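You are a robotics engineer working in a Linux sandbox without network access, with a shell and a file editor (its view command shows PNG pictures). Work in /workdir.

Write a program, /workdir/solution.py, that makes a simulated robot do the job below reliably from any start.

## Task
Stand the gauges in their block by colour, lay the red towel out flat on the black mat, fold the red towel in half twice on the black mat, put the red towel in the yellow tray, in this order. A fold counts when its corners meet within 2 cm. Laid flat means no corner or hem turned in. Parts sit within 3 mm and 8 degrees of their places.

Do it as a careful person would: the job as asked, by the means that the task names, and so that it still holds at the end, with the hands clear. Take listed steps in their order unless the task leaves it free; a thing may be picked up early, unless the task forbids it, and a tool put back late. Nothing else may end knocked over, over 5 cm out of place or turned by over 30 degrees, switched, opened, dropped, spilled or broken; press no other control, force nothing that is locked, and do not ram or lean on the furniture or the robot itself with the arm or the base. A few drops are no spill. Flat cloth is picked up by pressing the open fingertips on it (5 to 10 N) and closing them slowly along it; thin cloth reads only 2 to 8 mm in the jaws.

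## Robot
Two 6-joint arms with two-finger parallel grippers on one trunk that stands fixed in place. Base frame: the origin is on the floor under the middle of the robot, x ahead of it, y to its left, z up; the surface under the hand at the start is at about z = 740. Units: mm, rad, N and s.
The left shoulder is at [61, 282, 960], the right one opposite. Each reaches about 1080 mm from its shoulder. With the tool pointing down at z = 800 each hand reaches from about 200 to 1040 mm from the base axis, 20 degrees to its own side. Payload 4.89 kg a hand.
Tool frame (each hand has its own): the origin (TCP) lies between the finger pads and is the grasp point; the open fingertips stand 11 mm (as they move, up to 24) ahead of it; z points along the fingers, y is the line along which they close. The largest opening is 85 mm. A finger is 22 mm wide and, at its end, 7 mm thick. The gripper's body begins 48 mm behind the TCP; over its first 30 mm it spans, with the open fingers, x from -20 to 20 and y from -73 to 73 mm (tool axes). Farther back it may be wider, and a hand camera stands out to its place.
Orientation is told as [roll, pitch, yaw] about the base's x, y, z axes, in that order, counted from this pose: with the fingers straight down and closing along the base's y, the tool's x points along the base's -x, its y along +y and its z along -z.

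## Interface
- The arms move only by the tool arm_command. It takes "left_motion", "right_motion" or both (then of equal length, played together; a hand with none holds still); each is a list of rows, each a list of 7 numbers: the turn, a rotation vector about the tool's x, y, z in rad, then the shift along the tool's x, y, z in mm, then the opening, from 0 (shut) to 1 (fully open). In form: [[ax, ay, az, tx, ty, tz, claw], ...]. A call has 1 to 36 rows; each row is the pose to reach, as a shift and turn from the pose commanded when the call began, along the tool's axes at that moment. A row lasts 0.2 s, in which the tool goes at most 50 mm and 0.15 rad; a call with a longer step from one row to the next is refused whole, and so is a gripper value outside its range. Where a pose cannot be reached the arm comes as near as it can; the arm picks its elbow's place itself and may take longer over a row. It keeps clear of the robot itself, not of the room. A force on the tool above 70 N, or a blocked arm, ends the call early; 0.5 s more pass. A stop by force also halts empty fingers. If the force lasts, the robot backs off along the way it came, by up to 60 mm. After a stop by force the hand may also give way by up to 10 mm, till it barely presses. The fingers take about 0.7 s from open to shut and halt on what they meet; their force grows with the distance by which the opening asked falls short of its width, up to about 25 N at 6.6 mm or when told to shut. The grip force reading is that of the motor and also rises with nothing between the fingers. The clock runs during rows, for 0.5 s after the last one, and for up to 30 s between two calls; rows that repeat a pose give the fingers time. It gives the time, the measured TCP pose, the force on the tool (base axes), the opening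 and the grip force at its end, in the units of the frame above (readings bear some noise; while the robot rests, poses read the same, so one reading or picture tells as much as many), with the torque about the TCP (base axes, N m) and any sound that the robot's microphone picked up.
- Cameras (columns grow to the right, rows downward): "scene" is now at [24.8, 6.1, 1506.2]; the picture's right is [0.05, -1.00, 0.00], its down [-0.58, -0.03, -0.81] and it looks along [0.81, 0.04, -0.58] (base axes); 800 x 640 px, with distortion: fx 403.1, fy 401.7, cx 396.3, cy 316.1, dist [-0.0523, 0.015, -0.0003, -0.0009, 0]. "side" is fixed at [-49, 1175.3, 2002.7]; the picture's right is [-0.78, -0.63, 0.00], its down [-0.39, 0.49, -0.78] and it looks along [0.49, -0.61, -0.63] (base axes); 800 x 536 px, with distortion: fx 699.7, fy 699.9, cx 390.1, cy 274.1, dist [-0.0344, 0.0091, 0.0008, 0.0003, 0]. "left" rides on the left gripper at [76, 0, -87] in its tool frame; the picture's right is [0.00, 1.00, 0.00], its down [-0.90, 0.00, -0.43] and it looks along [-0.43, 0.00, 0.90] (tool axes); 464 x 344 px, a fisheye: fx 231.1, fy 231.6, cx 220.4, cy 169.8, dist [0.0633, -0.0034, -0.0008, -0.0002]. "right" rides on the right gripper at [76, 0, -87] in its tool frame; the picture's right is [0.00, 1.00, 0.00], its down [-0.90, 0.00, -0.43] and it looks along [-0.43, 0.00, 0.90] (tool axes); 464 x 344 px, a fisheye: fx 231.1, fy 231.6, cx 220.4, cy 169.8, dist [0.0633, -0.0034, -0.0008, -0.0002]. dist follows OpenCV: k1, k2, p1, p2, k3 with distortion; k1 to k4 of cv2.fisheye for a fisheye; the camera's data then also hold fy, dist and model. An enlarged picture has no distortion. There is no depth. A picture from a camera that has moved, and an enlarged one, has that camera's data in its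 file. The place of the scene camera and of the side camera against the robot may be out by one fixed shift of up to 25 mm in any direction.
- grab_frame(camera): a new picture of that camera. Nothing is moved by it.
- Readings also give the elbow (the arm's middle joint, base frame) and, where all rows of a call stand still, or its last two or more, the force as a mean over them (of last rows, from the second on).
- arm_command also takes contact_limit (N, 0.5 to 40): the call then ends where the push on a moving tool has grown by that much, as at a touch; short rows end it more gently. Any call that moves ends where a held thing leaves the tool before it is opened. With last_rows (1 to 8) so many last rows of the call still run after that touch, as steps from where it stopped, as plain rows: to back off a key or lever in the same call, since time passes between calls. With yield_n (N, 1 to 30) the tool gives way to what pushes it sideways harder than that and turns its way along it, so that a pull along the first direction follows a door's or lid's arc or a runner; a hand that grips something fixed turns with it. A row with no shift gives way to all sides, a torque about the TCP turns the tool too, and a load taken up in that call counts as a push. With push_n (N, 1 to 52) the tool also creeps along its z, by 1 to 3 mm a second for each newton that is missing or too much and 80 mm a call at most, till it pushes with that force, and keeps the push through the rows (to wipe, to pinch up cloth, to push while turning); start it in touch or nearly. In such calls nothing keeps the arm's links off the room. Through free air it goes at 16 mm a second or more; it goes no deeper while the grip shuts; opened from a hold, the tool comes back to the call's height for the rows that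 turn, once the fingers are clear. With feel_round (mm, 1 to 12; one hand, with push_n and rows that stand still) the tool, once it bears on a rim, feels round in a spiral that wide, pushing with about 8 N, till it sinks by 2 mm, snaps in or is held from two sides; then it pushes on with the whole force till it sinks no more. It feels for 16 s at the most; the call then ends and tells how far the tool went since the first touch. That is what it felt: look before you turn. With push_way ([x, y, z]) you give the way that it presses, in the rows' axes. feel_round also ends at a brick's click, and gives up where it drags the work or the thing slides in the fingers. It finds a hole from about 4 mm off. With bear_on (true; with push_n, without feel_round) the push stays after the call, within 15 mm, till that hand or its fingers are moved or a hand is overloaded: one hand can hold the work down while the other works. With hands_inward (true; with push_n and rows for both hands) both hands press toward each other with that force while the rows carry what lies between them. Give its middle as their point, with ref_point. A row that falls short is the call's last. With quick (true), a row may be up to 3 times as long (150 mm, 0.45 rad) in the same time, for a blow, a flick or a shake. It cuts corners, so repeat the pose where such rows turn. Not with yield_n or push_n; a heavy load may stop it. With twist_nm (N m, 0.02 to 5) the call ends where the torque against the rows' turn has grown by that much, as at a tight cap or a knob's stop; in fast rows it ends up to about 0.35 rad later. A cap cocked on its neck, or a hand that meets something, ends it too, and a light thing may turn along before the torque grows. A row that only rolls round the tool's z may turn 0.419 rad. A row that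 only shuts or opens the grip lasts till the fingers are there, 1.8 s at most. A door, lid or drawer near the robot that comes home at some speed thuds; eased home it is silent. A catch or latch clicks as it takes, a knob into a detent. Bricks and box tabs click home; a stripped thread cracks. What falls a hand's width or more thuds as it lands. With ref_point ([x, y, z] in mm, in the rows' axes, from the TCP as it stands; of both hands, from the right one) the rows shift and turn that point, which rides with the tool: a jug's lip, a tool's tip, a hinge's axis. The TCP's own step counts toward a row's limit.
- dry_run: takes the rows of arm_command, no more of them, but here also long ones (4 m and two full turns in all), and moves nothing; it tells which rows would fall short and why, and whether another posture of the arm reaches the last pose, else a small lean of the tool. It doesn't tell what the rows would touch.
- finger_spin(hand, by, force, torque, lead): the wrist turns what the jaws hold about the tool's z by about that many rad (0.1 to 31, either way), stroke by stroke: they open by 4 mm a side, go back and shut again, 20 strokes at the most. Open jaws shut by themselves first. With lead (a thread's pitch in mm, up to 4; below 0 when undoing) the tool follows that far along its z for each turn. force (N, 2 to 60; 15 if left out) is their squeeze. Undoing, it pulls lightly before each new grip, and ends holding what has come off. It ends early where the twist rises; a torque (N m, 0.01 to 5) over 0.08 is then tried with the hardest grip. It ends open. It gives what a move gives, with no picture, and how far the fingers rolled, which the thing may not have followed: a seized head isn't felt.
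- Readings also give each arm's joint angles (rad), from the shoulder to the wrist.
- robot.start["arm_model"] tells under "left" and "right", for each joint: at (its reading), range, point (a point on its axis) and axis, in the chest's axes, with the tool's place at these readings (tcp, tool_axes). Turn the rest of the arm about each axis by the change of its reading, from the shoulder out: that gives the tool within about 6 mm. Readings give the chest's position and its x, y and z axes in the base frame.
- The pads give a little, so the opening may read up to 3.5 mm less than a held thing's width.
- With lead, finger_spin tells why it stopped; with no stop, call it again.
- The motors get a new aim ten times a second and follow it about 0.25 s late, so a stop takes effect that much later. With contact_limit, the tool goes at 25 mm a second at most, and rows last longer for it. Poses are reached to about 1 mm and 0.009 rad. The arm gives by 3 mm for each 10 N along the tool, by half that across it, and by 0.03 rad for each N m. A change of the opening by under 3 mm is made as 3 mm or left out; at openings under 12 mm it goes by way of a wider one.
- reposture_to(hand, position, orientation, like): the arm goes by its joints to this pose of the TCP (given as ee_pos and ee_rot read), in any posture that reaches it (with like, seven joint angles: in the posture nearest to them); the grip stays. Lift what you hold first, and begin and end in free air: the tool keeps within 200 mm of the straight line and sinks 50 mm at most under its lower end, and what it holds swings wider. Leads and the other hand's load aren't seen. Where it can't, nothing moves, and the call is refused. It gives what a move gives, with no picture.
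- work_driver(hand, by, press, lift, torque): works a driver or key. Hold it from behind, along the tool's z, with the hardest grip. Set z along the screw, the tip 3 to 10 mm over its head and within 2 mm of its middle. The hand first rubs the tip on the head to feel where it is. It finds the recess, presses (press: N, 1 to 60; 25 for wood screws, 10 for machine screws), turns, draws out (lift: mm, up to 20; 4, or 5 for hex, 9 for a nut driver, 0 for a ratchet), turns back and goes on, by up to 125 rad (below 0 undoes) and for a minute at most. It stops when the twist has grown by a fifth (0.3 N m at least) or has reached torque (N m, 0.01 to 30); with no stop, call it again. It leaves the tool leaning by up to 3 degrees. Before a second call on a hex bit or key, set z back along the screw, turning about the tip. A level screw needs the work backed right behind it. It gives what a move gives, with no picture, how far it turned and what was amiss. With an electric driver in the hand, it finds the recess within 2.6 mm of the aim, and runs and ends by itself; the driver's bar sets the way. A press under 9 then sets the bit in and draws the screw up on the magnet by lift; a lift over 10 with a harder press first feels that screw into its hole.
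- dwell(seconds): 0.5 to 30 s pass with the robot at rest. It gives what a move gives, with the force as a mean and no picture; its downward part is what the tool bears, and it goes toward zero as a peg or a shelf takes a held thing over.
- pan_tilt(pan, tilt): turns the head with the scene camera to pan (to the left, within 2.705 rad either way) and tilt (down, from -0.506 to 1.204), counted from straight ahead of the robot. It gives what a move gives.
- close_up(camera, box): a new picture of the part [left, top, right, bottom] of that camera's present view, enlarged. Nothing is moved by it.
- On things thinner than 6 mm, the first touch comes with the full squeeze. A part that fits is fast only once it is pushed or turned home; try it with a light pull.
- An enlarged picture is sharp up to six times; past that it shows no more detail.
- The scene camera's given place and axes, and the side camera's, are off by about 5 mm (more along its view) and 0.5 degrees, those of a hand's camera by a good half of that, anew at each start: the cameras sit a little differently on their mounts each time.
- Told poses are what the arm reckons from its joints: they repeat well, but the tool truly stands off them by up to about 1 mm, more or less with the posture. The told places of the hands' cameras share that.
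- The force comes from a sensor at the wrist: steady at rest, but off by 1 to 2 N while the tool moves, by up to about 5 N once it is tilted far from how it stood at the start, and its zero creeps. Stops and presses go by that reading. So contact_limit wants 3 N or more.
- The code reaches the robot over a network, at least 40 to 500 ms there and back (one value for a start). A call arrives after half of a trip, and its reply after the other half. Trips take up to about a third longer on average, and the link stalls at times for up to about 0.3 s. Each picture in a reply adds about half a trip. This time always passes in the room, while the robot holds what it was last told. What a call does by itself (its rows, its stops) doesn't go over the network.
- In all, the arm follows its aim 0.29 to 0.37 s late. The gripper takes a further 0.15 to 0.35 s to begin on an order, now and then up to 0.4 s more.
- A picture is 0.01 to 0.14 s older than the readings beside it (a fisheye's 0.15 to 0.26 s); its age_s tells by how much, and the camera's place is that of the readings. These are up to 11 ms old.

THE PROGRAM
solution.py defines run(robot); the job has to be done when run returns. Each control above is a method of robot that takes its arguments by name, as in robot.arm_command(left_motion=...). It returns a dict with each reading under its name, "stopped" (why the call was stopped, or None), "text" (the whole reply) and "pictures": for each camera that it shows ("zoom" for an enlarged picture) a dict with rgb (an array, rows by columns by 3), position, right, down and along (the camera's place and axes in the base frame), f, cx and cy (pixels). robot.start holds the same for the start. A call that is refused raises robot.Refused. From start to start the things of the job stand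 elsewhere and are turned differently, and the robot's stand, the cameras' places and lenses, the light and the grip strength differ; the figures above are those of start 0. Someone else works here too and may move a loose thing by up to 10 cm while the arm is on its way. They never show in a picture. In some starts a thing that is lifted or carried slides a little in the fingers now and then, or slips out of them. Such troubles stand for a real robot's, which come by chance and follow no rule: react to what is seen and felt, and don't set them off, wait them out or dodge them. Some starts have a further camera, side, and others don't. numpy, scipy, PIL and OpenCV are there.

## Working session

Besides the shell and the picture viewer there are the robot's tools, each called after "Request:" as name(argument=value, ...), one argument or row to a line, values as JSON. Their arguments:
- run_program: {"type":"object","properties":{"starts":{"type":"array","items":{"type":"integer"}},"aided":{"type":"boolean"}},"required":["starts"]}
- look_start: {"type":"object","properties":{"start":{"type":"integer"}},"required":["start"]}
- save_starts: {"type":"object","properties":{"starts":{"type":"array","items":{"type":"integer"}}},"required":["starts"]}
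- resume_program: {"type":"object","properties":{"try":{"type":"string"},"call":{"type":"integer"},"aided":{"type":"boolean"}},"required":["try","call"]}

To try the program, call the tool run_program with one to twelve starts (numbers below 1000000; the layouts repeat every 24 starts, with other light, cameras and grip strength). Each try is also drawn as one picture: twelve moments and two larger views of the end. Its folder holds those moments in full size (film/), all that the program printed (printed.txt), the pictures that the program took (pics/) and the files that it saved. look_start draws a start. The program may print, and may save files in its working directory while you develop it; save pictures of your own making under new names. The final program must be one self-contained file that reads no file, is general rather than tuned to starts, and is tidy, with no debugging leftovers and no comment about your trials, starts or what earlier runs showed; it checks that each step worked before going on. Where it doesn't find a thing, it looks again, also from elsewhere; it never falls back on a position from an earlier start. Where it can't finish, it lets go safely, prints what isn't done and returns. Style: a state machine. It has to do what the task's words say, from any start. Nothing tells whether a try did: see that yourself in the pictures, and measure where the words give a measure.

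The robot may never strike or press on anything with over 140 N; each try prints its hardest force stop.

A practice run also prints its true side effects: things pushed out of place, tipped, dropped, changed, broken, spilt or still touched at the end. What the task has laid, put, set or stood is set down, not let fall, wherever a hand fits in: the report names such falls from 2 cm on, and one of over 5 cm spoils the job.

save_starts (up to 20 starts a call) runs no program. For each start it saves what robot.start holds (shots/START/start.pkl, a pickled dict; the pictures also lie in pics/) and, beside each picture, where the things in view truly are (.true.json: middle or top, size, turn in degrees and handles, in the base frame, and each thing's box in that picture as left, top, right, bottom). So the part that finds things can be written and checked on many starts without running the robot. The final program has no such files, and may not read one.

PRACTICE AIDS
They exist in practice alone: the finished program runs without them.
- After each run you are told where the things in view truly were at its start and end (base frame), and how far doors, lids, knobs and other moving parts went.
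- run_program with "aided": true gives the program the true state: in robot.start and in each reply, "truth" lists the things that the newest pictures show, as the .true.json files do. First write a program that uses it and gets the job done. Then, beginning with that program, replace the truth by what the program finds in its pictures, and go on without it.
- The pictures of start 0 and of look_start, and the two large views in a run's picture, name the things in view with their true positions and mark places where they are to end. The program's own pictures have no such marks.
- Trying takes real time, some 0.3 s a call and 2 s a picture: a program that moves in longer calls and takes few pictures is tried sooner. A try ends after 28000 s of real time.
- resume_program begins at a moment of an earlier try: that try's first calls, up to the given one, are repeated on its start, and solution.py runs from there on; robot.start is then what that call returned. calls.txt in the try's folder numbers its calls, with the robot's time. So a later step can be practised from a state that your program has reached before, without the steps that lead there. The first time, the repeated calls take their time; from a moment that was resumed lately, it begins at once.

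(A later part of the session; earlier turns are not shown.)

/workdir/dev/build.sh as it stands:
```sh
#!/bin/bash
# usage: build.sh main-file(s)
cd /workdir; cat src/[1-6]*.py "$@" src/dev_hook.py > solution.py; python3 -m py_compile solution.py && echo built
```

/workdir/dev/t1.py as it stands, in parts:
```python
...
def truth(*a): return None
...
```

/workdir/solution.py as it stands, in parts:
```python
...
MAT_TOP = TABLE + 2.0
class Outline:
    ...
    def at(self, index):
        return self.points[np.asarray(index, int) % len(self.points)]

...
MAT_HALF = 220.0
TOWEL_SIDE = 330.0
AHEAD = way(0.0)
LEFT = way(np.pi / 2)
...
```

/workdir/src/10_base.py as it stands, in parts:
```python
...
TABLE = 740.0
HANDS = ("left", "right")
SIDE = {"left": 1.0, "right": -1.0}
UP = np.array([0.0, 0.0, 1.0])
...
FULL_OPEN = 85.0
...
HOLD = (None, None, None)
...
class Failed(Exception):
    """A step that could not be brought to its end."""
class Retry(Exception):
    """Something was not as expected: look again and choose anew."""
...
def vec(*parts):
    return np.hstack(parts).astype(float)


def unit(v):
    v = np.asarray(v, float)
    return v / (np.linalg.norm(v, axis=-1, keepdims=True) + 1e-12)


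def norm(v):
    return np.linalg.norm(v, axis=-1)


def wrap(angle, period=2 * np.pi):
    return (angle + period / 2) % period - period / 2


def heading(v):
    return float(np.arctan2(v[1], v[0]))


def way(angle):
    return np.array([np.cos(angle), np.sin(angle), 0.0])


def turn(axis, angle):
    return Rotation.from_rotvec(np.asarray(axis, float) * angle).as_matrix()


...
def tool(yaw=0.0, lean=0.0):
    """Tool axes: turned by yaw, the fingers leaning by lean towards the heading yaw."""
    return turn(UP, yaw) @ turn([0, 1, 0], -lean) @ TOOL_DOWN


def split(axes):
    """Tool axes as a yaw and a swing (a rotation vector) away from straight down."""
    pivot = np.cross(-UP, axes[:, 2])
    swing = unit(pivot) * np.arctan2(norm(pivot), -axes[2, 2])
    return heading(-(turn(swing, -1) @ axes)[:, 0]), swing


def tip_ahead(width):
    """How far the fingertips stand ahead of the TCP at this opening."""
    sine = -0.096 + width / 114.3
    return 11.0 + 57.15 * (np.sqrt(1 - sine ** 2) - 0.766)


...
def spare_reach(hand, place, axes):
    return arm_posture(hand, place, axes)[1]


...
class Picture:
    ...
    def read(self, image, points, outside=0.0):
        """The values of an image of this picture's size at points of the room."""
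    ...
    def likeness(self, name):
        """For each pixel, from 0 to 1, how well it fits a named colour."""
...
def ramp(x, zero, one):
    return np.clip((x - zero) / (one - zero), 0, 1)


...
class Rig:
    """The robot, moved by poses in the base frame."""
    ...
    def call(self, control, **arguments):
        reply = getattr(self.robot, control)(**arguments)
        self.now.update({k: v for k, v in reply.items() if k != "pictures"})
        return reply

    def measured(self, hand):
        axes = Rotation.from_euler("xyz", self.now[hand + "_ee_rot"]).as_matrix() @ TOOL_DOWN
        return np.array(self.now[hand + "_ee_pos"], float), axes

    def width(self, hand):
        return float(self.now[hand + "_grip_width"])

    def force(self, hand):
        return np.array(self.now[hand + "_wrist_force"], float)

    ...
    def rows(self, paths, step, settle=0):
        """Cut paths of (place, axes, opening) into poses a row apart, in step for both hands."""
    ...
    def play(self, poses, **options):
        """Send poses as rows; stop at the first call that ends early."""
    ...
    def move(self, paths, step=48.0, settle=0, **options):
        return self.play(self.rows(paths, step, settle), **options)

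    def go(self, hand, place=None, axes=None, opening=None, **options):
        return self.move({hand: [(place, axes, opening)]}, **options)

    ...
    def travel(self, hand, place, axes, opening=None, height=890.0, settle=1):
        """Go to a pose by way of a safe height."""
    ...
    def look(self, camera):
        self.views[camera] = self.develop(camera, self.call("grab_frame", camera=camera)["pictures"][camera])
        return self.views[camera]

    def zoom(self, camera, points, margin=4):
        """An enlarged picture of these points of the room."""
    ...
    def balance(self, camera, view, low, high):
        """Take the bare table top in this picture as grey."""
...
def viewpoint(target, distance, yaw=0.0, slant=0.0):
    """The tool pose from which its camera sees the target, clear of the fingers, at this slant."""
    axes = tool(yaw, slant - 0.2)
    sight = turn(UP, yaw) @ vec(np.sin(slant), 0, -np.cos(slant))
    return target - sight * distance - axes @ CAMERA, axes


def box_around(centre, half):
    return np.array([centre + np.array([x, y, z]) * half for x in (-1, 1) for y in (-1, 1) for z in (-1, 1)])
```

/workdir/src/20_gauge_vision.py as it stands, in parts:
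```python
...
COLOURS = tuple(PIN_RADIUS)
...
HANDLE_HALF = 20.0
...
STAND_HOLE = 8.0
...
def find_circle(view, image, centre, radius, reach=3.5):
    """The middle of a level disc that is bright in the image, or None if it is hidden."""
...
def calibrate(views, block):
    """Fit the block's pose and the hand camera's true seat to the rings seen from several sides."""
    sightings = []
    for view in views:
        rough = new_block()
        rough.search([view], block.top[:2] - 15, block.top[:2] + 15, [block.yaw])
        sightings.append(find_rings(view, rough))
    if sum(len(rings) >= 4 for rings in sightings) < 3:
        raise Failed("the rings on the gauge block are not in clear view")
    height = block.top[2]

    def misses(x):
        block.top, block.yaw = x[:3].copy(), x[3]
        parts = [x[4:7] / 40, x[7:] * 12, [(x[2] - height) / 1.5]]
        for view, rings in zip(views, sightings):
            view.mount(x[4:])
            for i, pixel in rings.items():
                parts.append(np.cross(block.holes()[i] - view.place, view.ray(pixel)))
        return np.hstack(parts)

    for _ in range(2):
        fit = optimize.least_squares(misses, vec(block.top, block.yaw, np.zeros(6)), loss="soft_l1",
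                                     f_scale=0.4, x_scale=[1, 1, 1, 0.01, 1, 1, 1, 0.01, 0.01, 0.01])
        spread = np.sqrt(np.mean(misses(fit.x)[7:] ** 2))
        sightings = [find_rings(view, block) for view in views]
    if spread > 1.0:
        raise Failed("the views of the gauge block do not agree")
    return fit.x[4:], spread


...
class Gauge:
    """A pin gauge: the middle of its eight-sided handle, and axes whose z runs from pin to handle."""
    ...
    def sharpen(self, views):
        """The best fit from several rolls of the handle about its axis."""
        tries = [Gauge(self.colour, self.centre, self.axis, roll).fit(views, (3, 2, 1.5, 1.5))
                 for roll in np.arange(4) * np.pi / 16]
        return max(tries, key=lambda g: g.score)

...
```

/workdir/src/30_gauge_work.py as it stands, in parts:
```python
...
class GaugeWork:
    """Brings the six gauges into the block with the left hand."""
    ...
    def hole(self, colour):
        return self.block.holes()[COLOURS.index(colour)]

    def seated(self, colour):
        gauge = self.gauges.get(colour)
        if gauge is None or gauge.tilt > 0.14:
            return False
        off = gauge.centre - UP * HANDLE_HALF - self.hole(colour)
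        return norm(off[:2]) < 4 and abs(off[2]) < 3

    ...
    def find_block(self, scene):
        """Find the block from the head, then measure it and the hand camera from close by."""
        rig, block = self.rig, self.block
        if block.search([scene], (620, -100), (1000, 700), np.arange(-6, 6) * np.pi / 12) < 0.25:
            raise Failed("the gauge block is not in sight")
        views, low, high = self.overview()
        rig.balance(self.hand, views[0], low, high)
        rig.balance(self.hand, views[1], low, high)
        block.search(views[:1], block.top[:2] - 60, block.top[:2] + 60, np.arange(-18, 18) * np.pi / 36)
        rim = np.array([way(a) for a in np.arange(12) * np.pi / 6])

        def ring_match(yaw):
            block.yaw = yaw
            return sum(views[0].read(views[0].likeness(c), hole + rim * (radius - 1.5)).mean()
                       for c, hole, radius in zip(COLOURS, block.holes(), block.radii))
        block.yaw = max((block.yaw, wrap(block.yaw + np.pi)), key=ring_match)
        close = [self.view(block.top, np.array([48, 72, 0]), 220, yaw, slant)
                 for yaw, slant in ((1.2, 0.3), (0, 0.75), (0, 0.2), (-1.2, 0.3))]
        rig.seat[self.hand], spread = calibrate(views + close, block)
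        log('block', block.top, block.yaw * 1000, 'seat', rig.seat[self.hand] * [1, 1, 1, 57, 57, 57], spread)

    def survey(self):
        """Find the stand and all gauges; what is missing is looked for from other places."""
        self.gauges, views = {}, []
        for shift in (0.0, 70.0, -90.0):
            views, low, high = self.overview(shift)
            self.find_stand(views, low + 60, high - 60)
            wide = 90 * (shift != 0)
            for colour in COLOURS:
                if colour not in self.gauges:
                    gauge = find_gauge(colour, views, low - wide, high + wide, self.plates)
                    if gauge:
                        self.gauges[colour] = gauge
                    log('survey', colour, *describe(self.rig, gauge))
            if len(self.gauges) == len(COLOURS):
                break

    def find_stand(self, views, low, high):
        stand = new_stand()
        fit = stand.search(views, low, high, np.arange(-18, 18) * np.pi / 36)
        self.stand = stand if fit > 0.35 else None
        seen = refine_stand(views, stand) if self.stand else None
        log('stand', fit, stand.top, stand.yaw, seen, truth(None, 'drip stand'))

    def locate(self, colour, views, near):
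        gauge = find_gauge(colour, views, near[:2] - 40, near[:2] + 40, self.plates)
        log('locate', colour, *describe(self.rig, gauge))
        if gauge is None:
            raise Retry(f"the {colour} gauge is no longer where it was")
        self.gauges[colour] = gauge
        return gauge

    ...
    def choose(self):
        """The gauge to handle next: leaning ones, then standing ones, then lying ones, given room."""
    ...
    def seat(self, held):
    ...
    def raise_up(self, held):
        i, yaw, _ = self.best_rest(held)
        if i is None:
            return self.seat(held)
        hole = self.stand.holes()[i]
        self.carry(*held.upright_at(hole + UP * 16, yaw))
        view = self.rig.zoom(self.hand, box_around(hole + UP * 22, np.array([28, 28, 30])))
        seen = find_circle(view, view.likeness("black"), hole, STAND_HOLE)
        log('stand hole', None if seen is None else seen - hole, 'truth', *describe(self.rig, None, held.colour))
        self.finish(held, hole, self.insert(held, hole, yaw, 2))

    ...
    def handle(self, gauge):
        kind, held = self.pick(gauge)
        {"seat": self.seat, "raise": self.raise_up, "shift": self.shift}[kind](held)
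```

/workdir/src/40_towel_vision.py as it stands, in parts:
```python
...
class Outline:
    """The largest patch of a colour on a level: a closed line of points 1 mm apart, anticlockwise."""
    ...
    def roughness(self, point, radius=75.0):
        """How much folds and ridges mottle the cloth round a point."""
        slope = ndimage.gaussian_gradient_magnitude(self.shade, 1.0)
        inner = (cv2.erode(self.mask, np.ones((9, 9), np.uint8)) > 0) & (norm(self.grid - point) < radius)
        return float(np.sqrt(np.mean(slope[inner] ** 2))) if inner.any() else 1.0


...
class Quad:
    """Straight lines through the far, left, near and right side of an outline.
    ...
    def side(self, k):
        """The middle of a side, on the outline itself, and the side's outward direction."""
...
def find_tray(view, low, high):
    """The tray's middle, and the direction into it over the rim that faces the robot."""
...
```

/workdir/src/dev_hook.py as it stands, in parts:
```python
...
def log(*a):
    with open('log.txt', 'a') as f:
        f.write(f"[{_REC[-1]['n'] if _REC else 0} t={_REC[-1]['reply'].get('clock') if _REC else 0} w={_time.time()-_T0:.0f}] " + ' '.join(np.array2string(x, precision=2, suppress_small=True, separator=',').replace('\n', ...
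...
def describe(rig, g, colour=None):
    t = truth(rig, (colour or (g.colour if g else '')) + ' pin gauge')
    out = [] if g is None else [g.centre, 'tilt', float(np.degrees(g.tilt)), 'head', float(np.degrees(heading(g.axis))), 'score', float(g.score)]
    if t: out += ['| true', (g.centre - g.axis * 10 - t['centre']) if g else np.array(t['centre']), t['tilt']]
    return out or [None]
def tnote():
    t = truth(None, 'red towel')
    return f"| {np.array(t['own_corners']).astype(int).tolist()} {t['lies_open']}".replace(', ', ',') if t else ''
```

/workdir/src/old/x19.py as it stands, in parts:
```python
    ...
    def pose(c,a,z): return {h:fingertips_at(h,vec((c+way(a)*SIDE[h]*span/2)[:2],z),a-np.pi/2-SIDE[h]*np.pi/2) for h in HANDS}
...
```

```bash
cd /workdir && cat > src/50_towel_work.py <<'E'


# ---------------------------------------------------------------- handling cloth

CORNER_GRIPS = ((24, 38.0), (30, 48.0), (36, 58.0))
PRESS = 7.0


def bearing_of(hand, spot):
    return heading(spot[:2] - (60, 420 * SIDE[hand]))


def fingertips_at(hand, spot, yaw, opening=0.0, level=False):
    """The most upright pose that reaches a spot with the fingertips; level keeps both tips equally high."""
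    outwards = way(bearing_of(hand, spot))
    towards = way(yaw) * np.sign(way(yaw) @ outwards) if level else outwards
    for lean in np.arange(0, 0.85 if level else 1.3, 0.04):
        axes = turn(np.cross(towards, UP), lean) @ tool(yaw)
        place = spot - axes[:, 2] * tip_ahead(opening) + UP * 11 * abs(axes[2, 0])
        if spare_reach(hand, place, axes) > 10:
            return place, axes
    raise Retry("a part of the towel is out of reach")


def on_fingertip_edge(spot, yaw, lean, opening):
    """The leaning pose whose fingertips lie level with a spot and begin there, as seen along yaw."""
    axes = tool(yaw, lean)
    lower = way(yaw) * 22 + axes[:, 0] * 11 if lean < 0 else -axes[:, 0] * 11
    return spot + lower - axes[:, 2] * tip_ahead(opening), axes


class ClothHands:
    """Both hands as tools for cloth: they look, pinch, carry, rub and let go."""

    def __init__(self, rig):
        self.rig = rig
        self.yaw = dict.fromkeys(HANDS, 0.0)
        self.twist = dict.fromkeys(HANDS, 0.0)

    def park(self, *hands):
        paths = {}
        for hand in hands:
            here, place = self.rig.aim[hand][0], vec(490, SIDE[hand] * 590, 1020)
            if norm(here - place) > 10:
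                paths[hand] = [(vec(here[:2], max(here[2], 900)), None, None), (place, tool(), None)]
        if paths:
            self.rig.move(paths)

    def overhead(self, hand, centre, half):
        """A picture of a patch of the table, from as straight above as the hand's reach allows."""
        for slant, aside in ((s, a) for s in np.arange(0.25, 1.0, 0.1) for a in (0, 50, 100, 150)):
            place, axes = viewpoint(centre + LEFT * SIDE[hand] * aside, 2.05 * half, 0.0, slant)
            if spare_reach(hand, place, axes) > 8:
                break
        self.rig.travel(hand, place, axes, FULL_OPEN, settle=2)
        return self.rig.zoom(hand, box_around(centre, vec(half, half + 20, 0)))

    def watch(self, hand, centre, half):
        """The towel's outline; if the picture cuts it off, another is taken from farther away."""
        for half in (half, half + 50):
            centre = vec(centre[:2], MAT_TOP)
            view = self.overhead(hand, centre, half)
            outline = Outline(view, "towel", centre[:2] - half - 50, centre[:2] + half + 50)
            log('outline', hand, round(outline.area / TOWEL_SIDE ** 2, 3), outline.whole, tnote())
            if outline.whole or any(self.holds(other) for other in HANDS):
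                break
            centre = (outline.points.min(0) + outline.points.max(0)) / 2
        return outline

    def holds(self, hand):
        return self.rig.opening[hand] == 0 and self.rig.width(hand) > 0.5

    def tips(self, hand):
        place, axes = self.rig.measured(hand)
        return place + axes[:, 2] * tip_ahead(0) - UP * 11 * abs(axes[2, 0])

    def hover(self, poses, height=5.0):
        """Bring each hand from above to just over its (place, axes, opening)."""
        aim = self.rig.aim
        self.rig.move({hand: [(vec(aim[hand][0][:2], max(aim[hand][0][2], 870)), None, None),
                              (vec(place[:2], 870), axes, opening), HOLD, (place + UP * height, axes, None)]
                       for hand, (place, axes, opening) in poses.items()}, settle=2)
        for hand, (place, _, _) in poses.items():
            if norm((self.rig.measured(hand)[0] - place)[:2]) > 6:
                raise Retry("a hand did not get to the towel")

    def press(self, paths, force=PRESS, step=4.0, stay=False):
        """Follow paths while bearing on the cloth; with stay the push lasts after the move."""
        rig = self.rig
        poses = rig.rows(paths, step)
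        reply = rig.play(poses, push_n=force, bear_on=stay)
        for hand, track in poses.items():
            rig.aim[hand] = (rig.measured(hand)[0], track[-1][1])
        return reply

    def gather(self, hands):
        """Press the open fingertips on the cloth, close them and lift a little; tells whether all hold."""
        rig = self.rig
        shares = vec(np.ones(7), np.linspace(1, 0, 9)[1:], np.zeros(3))
        openings = {hand: rig.opening[hand] for hand in hands}
        for _ in range(3):
            reply = self.press({hand: [(None, None, opening * share) for share in shares]
                                for hand, opening in openings.items()})
            if not reply["stopped"]:
                break
            openings = {hand: rig.width(hand) for hand in hands}
            rig.opening.update(openings)
        rig.move({hand: [(rig.aim[hand][0] + UP * 15, None, 0.0)] for hand in hands}, step=10, settle=1)
        log('pinched', [(h, self.tips(h).round(), rig.width(h)) for h in hands], tnote())
        return all(self.holds(hand) for hand in hands)

    def pinch(self, grips, height=5.0):
        """Pinch with each hand at its (spot, yaw, opening)."""
        self.hover({hand: (*fingertips_at(hand, spot, yaw, opening, True), opening)
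                    for hand, (spot, yaw, opening) in grips.items()}, height)
        self.yaw.update({hand: yaw for hand, (_, yaw, _) in grips.items()})
        return self.gather(list(grips))

    def corner_grip(self, hand, corner, size, body=1):
        """A grip that closes along one hem of a corner; body is +1 if the towel is to lie beyond the hands."""
        inset, opening = CORNER_GRIPS[size % len(CORNER_GRIPS)]
        for twist in np.array([-1, 1, 3]) * SIDE[hand] * body * np.pi / 4:
            yaw, bend = heading(corner.inward) + twist, wrap(twist, np.pi)
            spot = (corner.place + way(heading(corner.inward) - bend) * inset
                    + way(heading(corner.inward) + bend) * 16)
            try:
                if norm(split(fingertips_at(hand, spot, yaw, opening, True)[1])[1]) < 0.6:
                    self.twist[hand] = twist
                    return spot, yaw, opening
            except Retry:
                continue
        return None

    def carry(self, poses):
        """Play rows with cloth in the fingers, and go on after a stop that left the grip as it was."""
        rig = self.rig
        for _ in range(4):
            stopped = rig.play(poses)["stopped"]
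            if not all(self.holds(hand) for hand in poses):
                raise Retry("the towel has slipped from the fingers")
            if not stopped:
                return
            log('carry stopped', stopped)
            if max(norm(rig.force(hand)) for hand in poses) > 20:
                break
            done = np.argmin(sum(norm(np.array([pose[0] for pose in track]) - rig.aim[hand][0])
                                 for hand, track in poses.items()))
            poses = rig.rows({hand: track[done:] for hand, track in poses.items()}, 48.0)
        raise Retry("something is in the way of the hands")

    def move_tips(self, routes, step=30.0, settle=0):
        """Carry the cloth through spots, each hand at the yaw that is set for it."""
        self.carry(self.rig.rows({hand: [(*fingertips_at(hand, spot, self.yaw[hand]), None) for spot in spots]
                                  for hand, spots in routes.items()}, step, settle))

    def release(self, *hands, opening=FULL_OPEN):
        """Open the fingers, give the cloth time to settle, and lift the hands straight up."""
        rig = self.rig
        rig.move({hand: [(None, None, opening)] for hand in hands}, settle=6)
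        rig.move({hand: [(rig.aim[hand][0] + UP * 70, None, None)] for hand in hands}, step=20)

    def rub(self, strokes, force=5.0, stay=False):
        """Press the closed fingertips on the cloth and draw them from one spot to another."""
        poses = {}
        for hand, (start, end) in strokes.items():
            far = max((start, end), key=lambda spot: norm(spot[:2] - (60, 420 * SIDE[hand])))
            place, axes = fingertips_at(hand, far, bearing_of(hand, far), 0.0, True)
            poses[hand] = (place + start - far, axes, 0.0)
        self.hover(poses)
        self.press({hand: [HOLD] * 6 + [(self.rig.aim[hand][0] + end - start, None, None)] + [HOLD] * 2
                    for hand, (start, end) in strokes.items()}, force, 6.0, stay)
        if not stay:
            self.lift(*strokes)

    def lift(self, *hands):
        self.rig.move({hand: [(self.rig.aim[hand][0] + UP * z, None, None) for z in (15, 80)] for hand in hands},
                      step=30)

    def scoop(self, hand, edge, out):
        """Pinch a folded edge: one fingertip stays on the cloth while the other shoves the edge towards it."""
        rig, opening = self.rig, 46.0
        self.yaw[hand] = heading(out) + np.pi / 2
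        axes = turn(np.cross(UP, out), 0.13) @ tool(self.yaw[hand])
        outer = axes[:, 1] * np.sign(axes[:, 1] @ out) * opening / 2
        place = vec((edge + out * 5)[:2], MAT_TOP) - axes[:, 2] * tip_ahead(opening) - outer
        if spare_reach(hand, place, axes) < 8:
            return self.pinch({hand: (edge - out * 14, heading(out), 56.0)})
        self.hover({hand: (place, axes, opening)}, 3.0)
        self.press({hand: [HOLD] * 8}, stay=True)
        start = rig.aim[hand][0]
        self.press({hand: [(start - out * opening / 2 * (1 - share), None, opening * share)
                           for share in vec(np.linspace(1, 0, 15)[1:], 0, 0, 0)]})
        rig.go(hand, rig.aim[hand][0] + UP * 12, opening=0.0, step=10, settle=2)
        log('scooped', rig.width(hand), tnote())
        return self.holds(hand)
E
cat > src/55_towel_work.py <<'E'


# ---------------------------------------------------------------- working with the towel

TRAIL = 115.0


class TowelWork(ClothHands):
    """Spreads the towel on the mat, folds it twice and lays it in the tray."""

    def __init__(self, rig):
        super().__init__(rig)
        self.mat = None
        self.side = TOWEL_SIDE
        self.crease = -LEFT
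        self.misses = 0
        self.remedies = np.zeros(4, int)

    # -- looking

    def look_around(self):
        self.park(*HANDS)
        return self.rig.look("scene")

    def find_mat(self):
        """Find the mat from the head, measure it with the left hand, and correct the head's place by it."""
        rough = find_mat(self.look_around(), (680, -350), (1020, 400))
        if rough is None:
            raise Retry("the black mat is not in sight")
        self.mat = find_mat(self.overhead("left", rough, 250), rough[:2] - 60, rough[:2] + 60)
        if self.mat is None:
            raise Retry("the black mat is not in clear view")
        self.rig.seat["scene"][:3] += self.rig.views["scene"].axes.T @ (self.mat - rough)
        log('mat', rough, self.mat, truth(None, 'black mat'))

    def find_towel(self):
        """The towel's outline, wherever it lies on the table."""
        rough = Outline(self.look_around(), "towel", (520, -850), (1300, 750), TABLE + 8)
        low, high = rough.points.min(0), rough.points.max(0)
        hand = "left" if rough.middle[1] > self.mat[1] - 220 else "right"
        return self.watch(hand, (low + high) / 2, max(150.0, (high - low)[0] / 2 + 35, (high - low)[1] / 2))

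    def watch_mat(self, centre, half=205):
        self.park("right")
        return self.watch("left", centre, half)

    # -- opening the towel

    def caught(self, success):
        self.misses = 0 if success else self.misses + 1
        if not success:
            raise Retry("the fingers did not catch the towel")

    def trail(self, corners):
        """Hang the towel from a corner and draw it over the table; returns its outline, and its tail."""
        grips = [corner for corner in corners if self.corner_grip("right", corner, self.misses)]
        if not grips:
            raise Retry("the towel is out of reach")
        self.park("left")
        corner = grips[self.misses // 2 % len(grips)]
        self.caught(self.pinch({"right": self.corner_grip("right", corner, self.misses)}, 10.0))
        y = min(self.mat[1], 30.0)
        self.move_tips({"right": [vec(self.tips("right")[:2], 950)]}, 40)
        self.yaw["right"] = np.pi / 2 + self.twist["right"]
        self.move_tips({"right": [vec(720, self.tips("right")[1], 1190), vec(730, y + 110, 1190)]}, 40, 3)
        self.move_tips({"right": [vec(740, y + 20, 1055), vec(750, y - 130, 895), vec(760, y - 310, 770)]}, 25, 2)
        outline = self.watch("left", vec(770, y - 50), 195)
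        tail = int(norm(outline.points - self.tips("right")).argmax())
        log('tail', norm(outline.at(tail) - self.tips('right')))
        return outline, tail

    def take_corner(self, outline):
        """Get one of the towel's own corners into the right hand: only then does it trail at full length."""
        corners = sorted(outline.corners(), key=lambda c: c.flaw)
        for last in (False, False, True):
            outline, tail = self.trail(corners)
            if last or norm(outline.at(tail) - self.tips("right")) > 1.22 * TOWEL_SIDE:
                return outline, tail
            self.release("right")
            corners = sorted(outline.corners(), key=lambda c: norm(c.place - outline.at(tail)) + 8 * c.flaw)

    def next_corner(self, outline):
        """The corner that is most likely next to the held one, and how doubtful that is."""
        held = self.tips("right")

        def doubt(corner):
            reach = held - corner.place
            return (corner.flaw + abs(norm(reach[:2]) - TOWEL_SIDE + 22) / 25
                    + norm(corner.sides - unit(reach)).min() / 0.4)
        corner = min(outline.corners(), key=doubt)
        log('next corner', corner.place, corner.flaw, doubt(corner), norm(held - corner.place))
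        return corner, doubt(corner)

    def swing_out(self, outline, tail):
        """Lift a hem near the tail too, and lay the towel so that a corner next to the held one trails."""
        held, options = self.tips("right"), []
        for sense in (1, -1):
            index = tail + sense * np.arange(45, 160, 5)
            outward = outline.normals[index % len(outline.points)]
            facing = np.sum(outward * unit(outline.at(index) - held), axis=1)
            good = int(np.cumprod(facing > 0.45).sum())
            k = max(good - 8, 0)
            options.append((min(good, 15) - sense * 2, outline.at(index[k]), -outward[k]))
        _, point, inward = max(options, key=lambda option: option[0])
        log('hem options', [(o[0], o[1].round()) for o in options])
        yaw = -0.5 + wrap(heading(inward) + 0.5, np.pi)
        self.caught(self.pinch({"left": (point + inward * 18, yaw, 50.0)}))
        span, y = norm(self.tips("left") - self.tips("right")) - 8, self.mat[1] - 10
        self.move_tips({hand: [vec(self.tips(hand)[:2], 880)] for hand in HANDS})
        self.sweep(span, y, [(650, 1060), (650, 1060), (650, 1020), (760, 920), (890, 810), (940, 772)])
        self.release("left")
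        return self.watch("left", vec(790, y + 10), 195)

    def sweep(self, span, y, course, step=25.0):
        """Carry the held edge, span wide, along a course of (x, z)."""
        self.move_tips({hand: [vec(x, y + SIDE[hand] * span / 2, z) for x, z in course] for hand in HANDS},
                       step, 2)

    def open_up(self, outline):
        """From any heap to two neighbouring corners in the hands."""
        outline, tail = self.take_corner(outline)
        corner, doubt = self.next_corner(outline)
        if doubt > 2.0 or not self.corner_grip("left", corner, 0):
            outline = self.swing_out(outline, tail)
        for size in range(len(CORNER_GRIPS)):
            grip = self.corner_grip("left", self.next_corner(outline)[0], size)
            if grip and self.pinch({"left": grip}):
                return
            self.release("left")
            outline = self.watch("left", outline.middle, 195)
        raise Retry("the fingers did not catch a second corner")

    def best_hem(self, outline):
        """Two clean corners within reach with a hem between them, and the side on which the towel lies."""
        corners, pairs = outline.corners(), []
        for a, b in ((a, b) for a in corners for b in corners if a is not b):
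            length, along = norm(b.place - a.place), unit(b.place - a.place)
            flaw = (max(a.flaw, b.flaw) + abs(length - TOWEL_SIDE) / 25
                    + (norm(a.sides[0] - along) + norm(b.sides[1] + along)) / 0.7)
            for body, pair in ((1, (a, b)), (-1, (b, a))):
                crossed = along[1] * body + 1
                if flaw < 2.4 and crossed < 1.3 and all(self.corner_grip(h, c, 0, body) for h, c in zip(HANDS, pair)):
                    pairs.append((flaw + crossed, pair, body))
        log('hems', [(round(p[0], 1), p[2]) for p in pairs])
        return min(pairs, key=lambda p: p[0])[1:] if pairs else None

    def take_hem(self, pair, body):
        self.park("left")
        grips = {hand: self.corner_grip(hand, corner, self.misses, body) for hand, corner in zip(HANDS, pair)}
        self.caught(all(grips.values()) and self.pinch(grips))

    def lay_out(self, body):
        """Hang the towel from the held hem, stretch that and draw it onto the mat; returns the outline."""
        rig, (x, y) = self.rig, self.mat[:2]
        self.move_tips({hand: [vec(self.tips(hand)[:2], 880)] for hand in HANDS})
        for hand in HANDS:
            self.yaw[hand] = heading(AHEAD * body - LEFT * SIDE[hand]) + self.twist[hand]
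        self.sweep(235, y, [(780, 1100)], 35)
        rig.move({hand: [(rig.aim[hand][0] + LEFT * SIDE[hand] * 42, None, None)] for hand in HANDS},
                 step=3, contact_limit=3)
        span = self.tips("left")[1] - self.tips("right")[1] - 5
        log('stretched', span, rig.force('left'), rig.force('right'), tnote())
        rig.zoom('scene', box_around(vec(780, y, 930), np.array([0, 220, 200])))
        first = x + (135 if body > 0 else -215)
        self.sweep(span, y, [(first - body * along, z) for along, z in (
            (0, 1100), (0, 1100), (0, 1045), (100, 945), (230, 825), (295, 772), (345, 760))])
        self.release(*HANDS)
        self.remedies[:] = 0
        return self.watch_mat(vec(first - body * 205, y))

    # -- smoothing

    def is_flat(self, quad):
        log('quad', quad.corners[:, :2].round().tolist(), 'len', quad.lengths.round(), 'gap', norm(quad.gaps).round(), 'bulge', quad.bulge,
            'rough', (1000 * np.array([quad.outline.roughness(c) for c in quad.corners])).round(1))
        return (quad.outline.whole and quad.lengths.min() > TOWEL_SIDE - 10 and quad.bulge < 7
                and norm(quad.gaps).max() < 7)

    def is_placed(self, quad):
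        return (abs(quad.yaw) < 0.3 and abs(quad.corners - self.mat)[:, :2].max() < MAT_HALF - 8
                and quad.centre[0] < self.mat[0] + 25)

    def can_smooth(self, quad):
        return (quad.outline.area > 0.74 * TOWEL_SIDE ** 2 and norm(quad.missing()).max() < 90
                and self.remedies.max() < 4)

    def pull(self, quad, corners, shift, yaw=0.0):
        """Press on corners of the towel, and slide it by a shift and a turn."""
        strokes = {}
        for k in corners:
            start = quad.corners[k] - quad.gaps[k] + unit(quad.centre - quad.corners[k]) * 24
            end = quad.centre + shift + turn(UP, yaw) @ (start - quad.centre)
            strokes["left" if k < 2 else "right"] = (start, end)
        self.rub(strokes)

    def smooth(self, quad):
        """Work on the worst corner: pull the towel off what is turned under, or stroke out what lies on top."""
        missing = quad.missing()
        k = int(norm(missing).argmax())
        depth, out = norm(missing[k]), unit(quad.corners[k] - quad.centre)
        mate = 3 - k
        pair = [k, mate] if norm(missing[mate]) > max(8, depth / 2) else [k]
        log('smooth', k, pair, missing[:, :2].round().tolist(), self.remedies)
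        if self.remedies[k] % 2 == 0:
            away = -unit(sum(unit(quad.corners[i] - quad.centre) for i in pair))
            self.pull(quad, [(i + 2) % 4 for i in pair], away * min(2 * depth + 25, 80))
        else:
            hand, other = HANDS if k < 2 else HANDS[::-1]
            tip = quad.corners[k] - quad.gaps[k]
            pin = quad.centre - out * 150
            self.rub({other: (pin, pin)}, 12.0, stay=True)
            self.rub({hand: (tip - out * min(1.5 * depth + 30, 90), tip + out * min(depth + 6, 60))}, 4.0)
            self.lift(other)
            pair = [k]
        self.remedies[pair] += 1
        return self.watch_mat(quad.centre)

    def place(self, quad):
        """Slide the flat towel to the middle of the mat."""
        shift = vec(self.mat[:2] - quad.centre[:2] - (15, 0), 0)
        shift *= min(1.0, 110 / norm(shift))
        self.pull(quad, (0, 3) if shift[0] > 0 else (1, 2), shift, -np.clip(quad.yaw, -0.25, 0.25))
        return self.watch_mat(quad.centre + shift)

    # -- folding

    def fold_once(self, quad):
        """Lift the middles of the side hems, so that the halves hang together, and lay them down."""
        self.side = quad.lengths.mean()
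        sides = dict(zip(HANDS, (quad.side(1), quad.side(3))))
        across = unit(sides["left"][0] - sides["right"][0])
        self.caught(self.pinch({hand: (middle - across * SIDE[hand] * 22, heading(-across * SIDE[hand]), 56.0)
                                for hand, (middle, _) in sides.items()}, 3.0))
        span = norm(self.tips("left") - self.tips("right")) - 1
        self.move_tips({hand: [vec(self.tips(hand)[:2], 925)] for hand in HANDS}, 25)
        self.yaw = {hand: -SIDE[hand] * np.pi / 2 for hand in HANDS}
        x, y = self.mat[0] - 195, self.mat[1]
        self.sweep(span, y, [(x, 925)] * 4 + [(x, 880), (x + 60, 820), (x + 125, 772), (x + 160, 760)])
        self.release(*HANDS)
        return self.watch_mat(vec(x + 100, y), 160)

    def is_folded_once(self, quad):
        log('once', quad.corners[:, :2].round().tolist(), 'len', quad.lengths.round(), 'gap', norm(quad.gaps).round(), 'bulge', quad.bulge, self.side)
        hem = quad.outline.points - quad.side(0)[0]
        return (abs(quad.lengths[[1, 3]] - self.side / 2 - 3).max() < 9 and quad.bulge < 11
                and abs(quad.lengths[[0, 2]] - self.side).max() < 14)

    def take_both_layers(self, hand, hem, inward):
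        """Push the upper layer back from the hem, and rock the fingertips onto the lower one."""
        yaw, opening = heading(inward), 56.0
        spot = vec((hem - inward * 10)[:2], MAT_TOP + 6)
        place, axes = on_fingertip_edge(spot, yaw, -0.25, opening)
        self.hover({hand: (place, axes, opening)}, 0.0)
        self.press({hand: [HOLD] * 7 + [(place + inward * 22, None, None), HOLD]}, 6.0, stay=True)
        spot = spot + self.rig.aim[hand][0] - place
        self.press({hand: [(*on_fingertip_edge(spot, yaw, lean, opening), None)
                           for lean in (-0.125, 0, 0.125, 0.25, 0.375, 0.5)] + [HOLD] * 2}, 6.0, 48.0, stay=True)

    def fold_again(self, quad):
        """Lift the middles of the crease and of both hems, and lay the halves down to the right."""
        rig = self.rig
        crease, hem = quad.side(0)[0], quad.side(2)[0]
        inward = unit(crease - hem)
        far, near = HANDS[::-1] if quad.centre[1] < 5 else HANDS
        self.park("left")
        self.take_both_layers(near, hem, inward)
        axes = tool(heading(-inward) - SIDE[far] * 0.0)
        axes = tool(heading(inward) + np.pi)
        self.hover({far: (crease - inward * 13 + UP * 3 - axes[:, 2] * tip_ahead(60), axes, 60.0)}, 3.0)
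        self.caught(self.gather(HANDS))
        for hand in HANDS:
            p, a = rig.measured(hand); rig.zoom(hand, box_around(p + a[:, 2] * 22, np.array([34, 34, 20])))
        self.crease = np.cross(inward, UP)
        self.carry(rig.rows({hand: [(rig.aim[hand][0] + self.crease * along + UP * up, None, None) for along, up in (
            (0, 90), (0, 168), (-40, 168), (-40, 168), (-40, 123), (20, 63), (85, 15), (120, 3))]
            for hand in HANDS}, 25, 2))
        self.release(*HANDS)
        self.park(*HANDS)
        return self.watch_mat(quad.centre + self.crease * 60, 140)

    def is_folded_twice(self, quad):
        log('twice', quad.corners[:, :2].round().tolist(), 'len', quad.lengths.round(), 'gap', norm(quad.gaps).round(), 'bulge', quad.bulge, quad.outline.area / self.side ** 2)
        return 0.2 < quad.outline.area / self.side ** 2 < 0.3

    # -- the tray

    def watch_tray(self, near):
        """Measure the tray with the left hand's camera, which stays clear of the right arm's way."""
        sight = near - vec(700, self.mat[1] + 130, 1100)
        place, axes = viewpoint(near, norm(sight), heading(sight), np.arctan2(norm(sight[:2]), -sight[2]))
        if norm(self.rig.aim["left"][0] - place) > 30:
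            self.rig.travel("left", place, axes, FULL_OPEN, settle=2)
        return find_tray(self.rig.zoom("left", box_around(near, vec(230, 230, 0))), near[:2] - 290, near[:2] + 290)

    def stow(self, quad):
        """Take the packet by its last crease and draw it over the rim into the tray."""
        rig = self.rig
        edge, out = max((quad.side(k) for k in range(4)), key=lambda side: side[1] @ self.crease)
        tray, inward = self.watch_tray(self.tray)
        self.caught(self.scoop("right", edge, out))
        twist = wrap(self.yaw["right"] - heading(out))

        def draw(course, step):
            self.carry(rig.rows({"right": [(*fingertips_at("right", spot, heading(ahead) + twist), None)
                                           for spot, ahead in course]}, step, 2))
            self.crease = course[-1][1]

        first, last = self.tips("right") - out * TRAIL, tray - inward * (TRAY_HALF + 25 + TRAIL)
        if (first - last) @ inward < 30 or abs(np.cross(first - last, inward)[2]) > 100:
            bow, t = norm((last - first)[:2]) * 0.4, np.linspace(0, 1, 191)[:, None]
            curve = ((1 - t) ** 3 * first + 3 * (1 - t) ** 2 * t * (first + out * bow)
                     + 3 * (1 - t) * t ** 2 * (last - inward * bow / 2) + t ** 3 * last) * [1, 1, 0]
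            aheads = unit(np.gradient(curve, axis=0))[10::10]
            spots = curve[10::10] + aheads * TRAIL
            spots[:, 2] = MAT_TOP + 20 + 40 * ramp(norm(spots - spots[-1]), 70, 0)
            draw(list(zip(spots, aheads)), 20)
            before = tray
            tray, inward = self.watch_tray(tray)
            if norm(tray - before) > 15:
                draw([(tray - inward * along + UP * 60, inward) for along in (TRAY_HALF + 70, TRAY_HALF + 25)], 20)
        self.tray = tray
        done = (self.tips("right") - tray) @ inward
        draw([(tray + inward * along + UP * up, inward)
              for along, up in ((-90, 63), (-30, 43), (25, 26), (62, 18)) if along > min(done, 61)], 15)
        self.release("right", opening=36.0)
        self.park("left")
        return self.watch("right", tray, 165)

    def is_stowed(self, outline):
        tray, inward = self.tray, self.crease
        local = (outline.points - tray) @ turn(UP, heading(inward))
        log('stowed', local.min(0), local.max(0), outline.area / self.side ** 2)
        return abs(local[:, :2]).max() < TRAY_HALF + 12
E
cat > src/60_job.py <<'E'


# ---------------------------------------------------------------- the job

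class Job:
    """A state machine: each state is a method that does one step, checks it and returns the next state."""

    STEPS = ("the gauges are not all standing in their block", "the towel has not been laid out flat",
             "the towel is not folded twice", "the towel is not in the tray")

    def __init__(self, robot):
        self.rig = Rig(robot)
        self.gauges, self.towel = GaugeWork(self.rig), TowelWork(self.rig)
        self.outline, self.done, self.body = None, 0, 1
        # For each state: how often it may be entered, and where to go on if it meets something unexpected.
        self.states = {
            self.find_places: (3, self.find_places),
            self.survey_gauges: (25, self.survey_gauges),
            self.move_gauge: (50, self.survey_gauges),
            self.check_gauges: (5, self.survey_gauges),
            self.find_towel: (25, self.find_towel),
            self.judge_towel: (80, self.find_towel),
            self.open_towel: (9, self.find_towel),
            self.lay_towel: (12, self.find_towel),
            self.smooth_towel: (45, self.find_towel),
            self.fold_once: (6, self.find_towel),
            self.fold_again: (6, self.find_towel),
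            self.find_packet: (5, self.find_packet),
            self.stow_towel: (5, self.find_packet)}

    def run(self, state=None):
        state, visits = state or self.find_places, dict.fromkeys(self.states, 0)
        while state is not None:
            limit, fallback = self.states[state]
            visits[state] += 1
            if visits[state] > limit:
                raise Failed(f"the step {state.__name__} keeps going wrong")
            log('STATE', state.__name__)
            try:
                state = state()
            except (Retry, self.rig.robot.Refused) as trouble:
                log('RETRY', trouble)
                self.let_go()
                state = fallback

    def let_go(self):
        """Lower whatever the hands hold until it rests, open them and lift them clear."""
        rig = self.rig
        low = [hand for hand in HANDS if rig.aim[hand][0][2] < 850 or self.towel.holds(hand)]
        for hand in low:
            rig.aim[hand] = rig.measured(hand)
        held = [hand for hand in low if self.towel.holds(hand)]
        if held:
            rig.move({hand: [(vec(rig.aim[hand][0][:2], min(rig.aim[hand][0][2], 880)), None, None)]
                      for hand in held}, step=30)
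            rig.move({hand: [(vec(rig.aim[hand][0][:2], TABLE + 42 - 30 * (rig.width(hand) > 13)), None, None)]
                      for hand in held}, step=5, contact_limit=4)
            rig.move({hand: [(None, None, min(FULL_OPEN, rig.width(hand) + 36))] for hand in held}, settle=6)
        if low:
            rig.move({hand: [(vec(rig.aim[hand][0][:2], 880), None, None)] for hand in low}, step=20)

    # -- the gauges

    def find_places(self):
        rig, towel = self.rig, self.towel
        towel.park(*HANDS)
        rig.call("pan_tilt", pan=0.0, tilt=0.72)
        scene = rig.look("scene")
        rig.balance("scene", scene, (620, -500), (1050, 550))
        rig.balance("right", rig.views["right"], (600, -700), (1050, 700))
        self.gauges.find_block(scene)
        towel.find_mat()
        return self.survey_gauges

    def survey_gauges(self):
        self.gauges.survey()
        return self.move_gauge

    def move_gauge(self):
        gauge = self.gauges.choose()
        if gauge is None:
            return self.check_gauges
        self.gauges.handle(gauge)
        return self.move_gauge

    def check_gauges(self):
        if not self.gauges.check_block():
            return self.survey_gauges
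        self.done = 1
        return self.find_towel

    # -- the towel

    def find_towel(self):
        self.done = 1
        self.outline = self.towel.find_towel()
        return self.judge_towel

    def judge_towel(self):
        quad = Quad(self.outline)
        if self.towel.is_flat(quad) and self.towel.is_placed(quad):
            self.done = 2
            return self.fold_once
        return self.smooth_towel if self.towel.can_smooth(quad) else self.open_towel

    def open_towel(self):
        hem = self.towel.best_hem(self.outline)
        if hem:
            self.towel.take_hem(*hem)
        else:
            self.towel.open_up(self.outline)
        self.body = hem[1] if hem else 1
        return self.lay_towel

    def lay_towel(self):
        self.outline = self.towel.lay_out(self.body)
        return self.judge_towel

    def smooth_towel(self):
        quad = Quad(self.outline)
        self.outline = self.towel.place(quad) if self.towel.is_flat(quad) else self.towel.smooth(quad)
        return self.judge_towel

    def fold_once(self):
        self.outline = self.towel.fold_once(Quad(self.outline))
        return self.fold_again if self.towel.is_folded_once(Quad(self.outline)) else self.judge_towel

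    def fold_again(self):
        self.outline = self.towel.fold_again(Quad(self.outline))
        if not self.towel.is_folded_twice(Quad(self.outline)):
            return self.judge_towel
        self.done = 3
        return self.find_packet

    def find_packet(self):
        self.towel.tray = find_tray(self.towel.look_around(), (650, -850), (1400, self.towel.mat[1]))[0]
        self.outline = self.towel.find_towel()
        return self.stow_towel

    def stow_towel(self):
        self.outline = self.towel.stow(Quad(self.outline))
        if not self.towel.is_stowed(self.outline):
            return self.stow_towel
        self.done = 4
        return None
E
python3 - <<'E'
import re
p='/workdir/src/30_gauge_work.py'; s=open(p).read()
s=s.replace('''        """Find the stand and all gauges; what is missing is looked for from other places."""
        self.gauges, views = {}, []
''','''        """Find the stand and the gauges that are not seated; what is missing is looked for from other places."""
        self.gauges = {c: gauge for c, gauge in self.gauges.items() if self.seated(c)}
''')
s=s.replace('''    def find_stand(self''','''    def check_block(self):
        """Look at the block from two sides; tells whether every gauge is seen to stand in its hole."""
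        views = [self.view(self.block.top + UP * 20, np.array([42, 66, 20]), 250, yaw, 0.35) for yaw in (-0.8, 0.8)]
        for colour in COLOURS:
            self.gauges[colour] = Gauge(colour, self.hole(colour) + UP * HANDLE_HALF, UP).sharpen(views)
            log('check', colour, *describe(self.rig, self.gauges[colour]))
            if self.gauges[colour].score < 0.35 or not self.seated(colour):
                del self.gauges[colour]
        return len(self.gauges) == len(COLOURS)

    def find_stand(self''')
s=s.replace('''        view = self.rig.zoom(self.hand, box_around(hole + UP * 22, np.array([28, 28, 30])))
        seen = find_circle(view, view.likeness("black"), hole, STAND_HOLE)
        log('stand hole', None if seen is None else seen - hole, 'truth', *describe(self.rig, None, held.colour))
''','')
s=s.replace('raise Failed("the gauge block is not in sight")','raise Retry("the gauge block is not in sight")')
open(p,'w').write(s)
p='/workdir/src/20_gauge_vision.py'; s=open(p).read()
s=s.replace('raise Failed(','raise Retry('); open(p,'w').write(s)
E
cat > src/y1.py <<'E'
def run(robot):
    job=Job(robot); job.find_places()
    for s,n in ((job.open_towel,3),(job.smooth_towel,10),(job.find_towel,6),(job.fold_once,1),(job.fold_again,1),(job.stow_towel,2)): job.states[s]=(n,job.states[s][1])
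    try: job.run(job.find_towel)
    except Failed as e: log('FAILED',e); print(e)
    print('done',job.done)
E
dev/build.sh src/y1.py
```

```text
built
```

```bash
cd /workdir && python3 - <<'E'
p='/workdir/src/50_towel_work.py'; s=open(p).read()
s=s.replace('''        poses = {}
        for hand, (start, end) in strokes.items():''','''        self.park(*(hand for hand in HANDS if hand not in strokes and self.rig.aim[hand][0][2] > 820))
        poses = {}
        for hand, (start, end) in strokes.items():''')
open(p,'w').write(s)
p='/workdir/src/55_towel_work.py'; s=open(p).read()
s=s.replace('''        axes = tool(heading(-inward) - SIDE[far] * 0.0)\n''','').replace("        self.mat = None\n","        self.mat = self.tray = None\n")
open(p,'w').write(s)
E
dev/build.sh src/y1.py
```

```text
built
```

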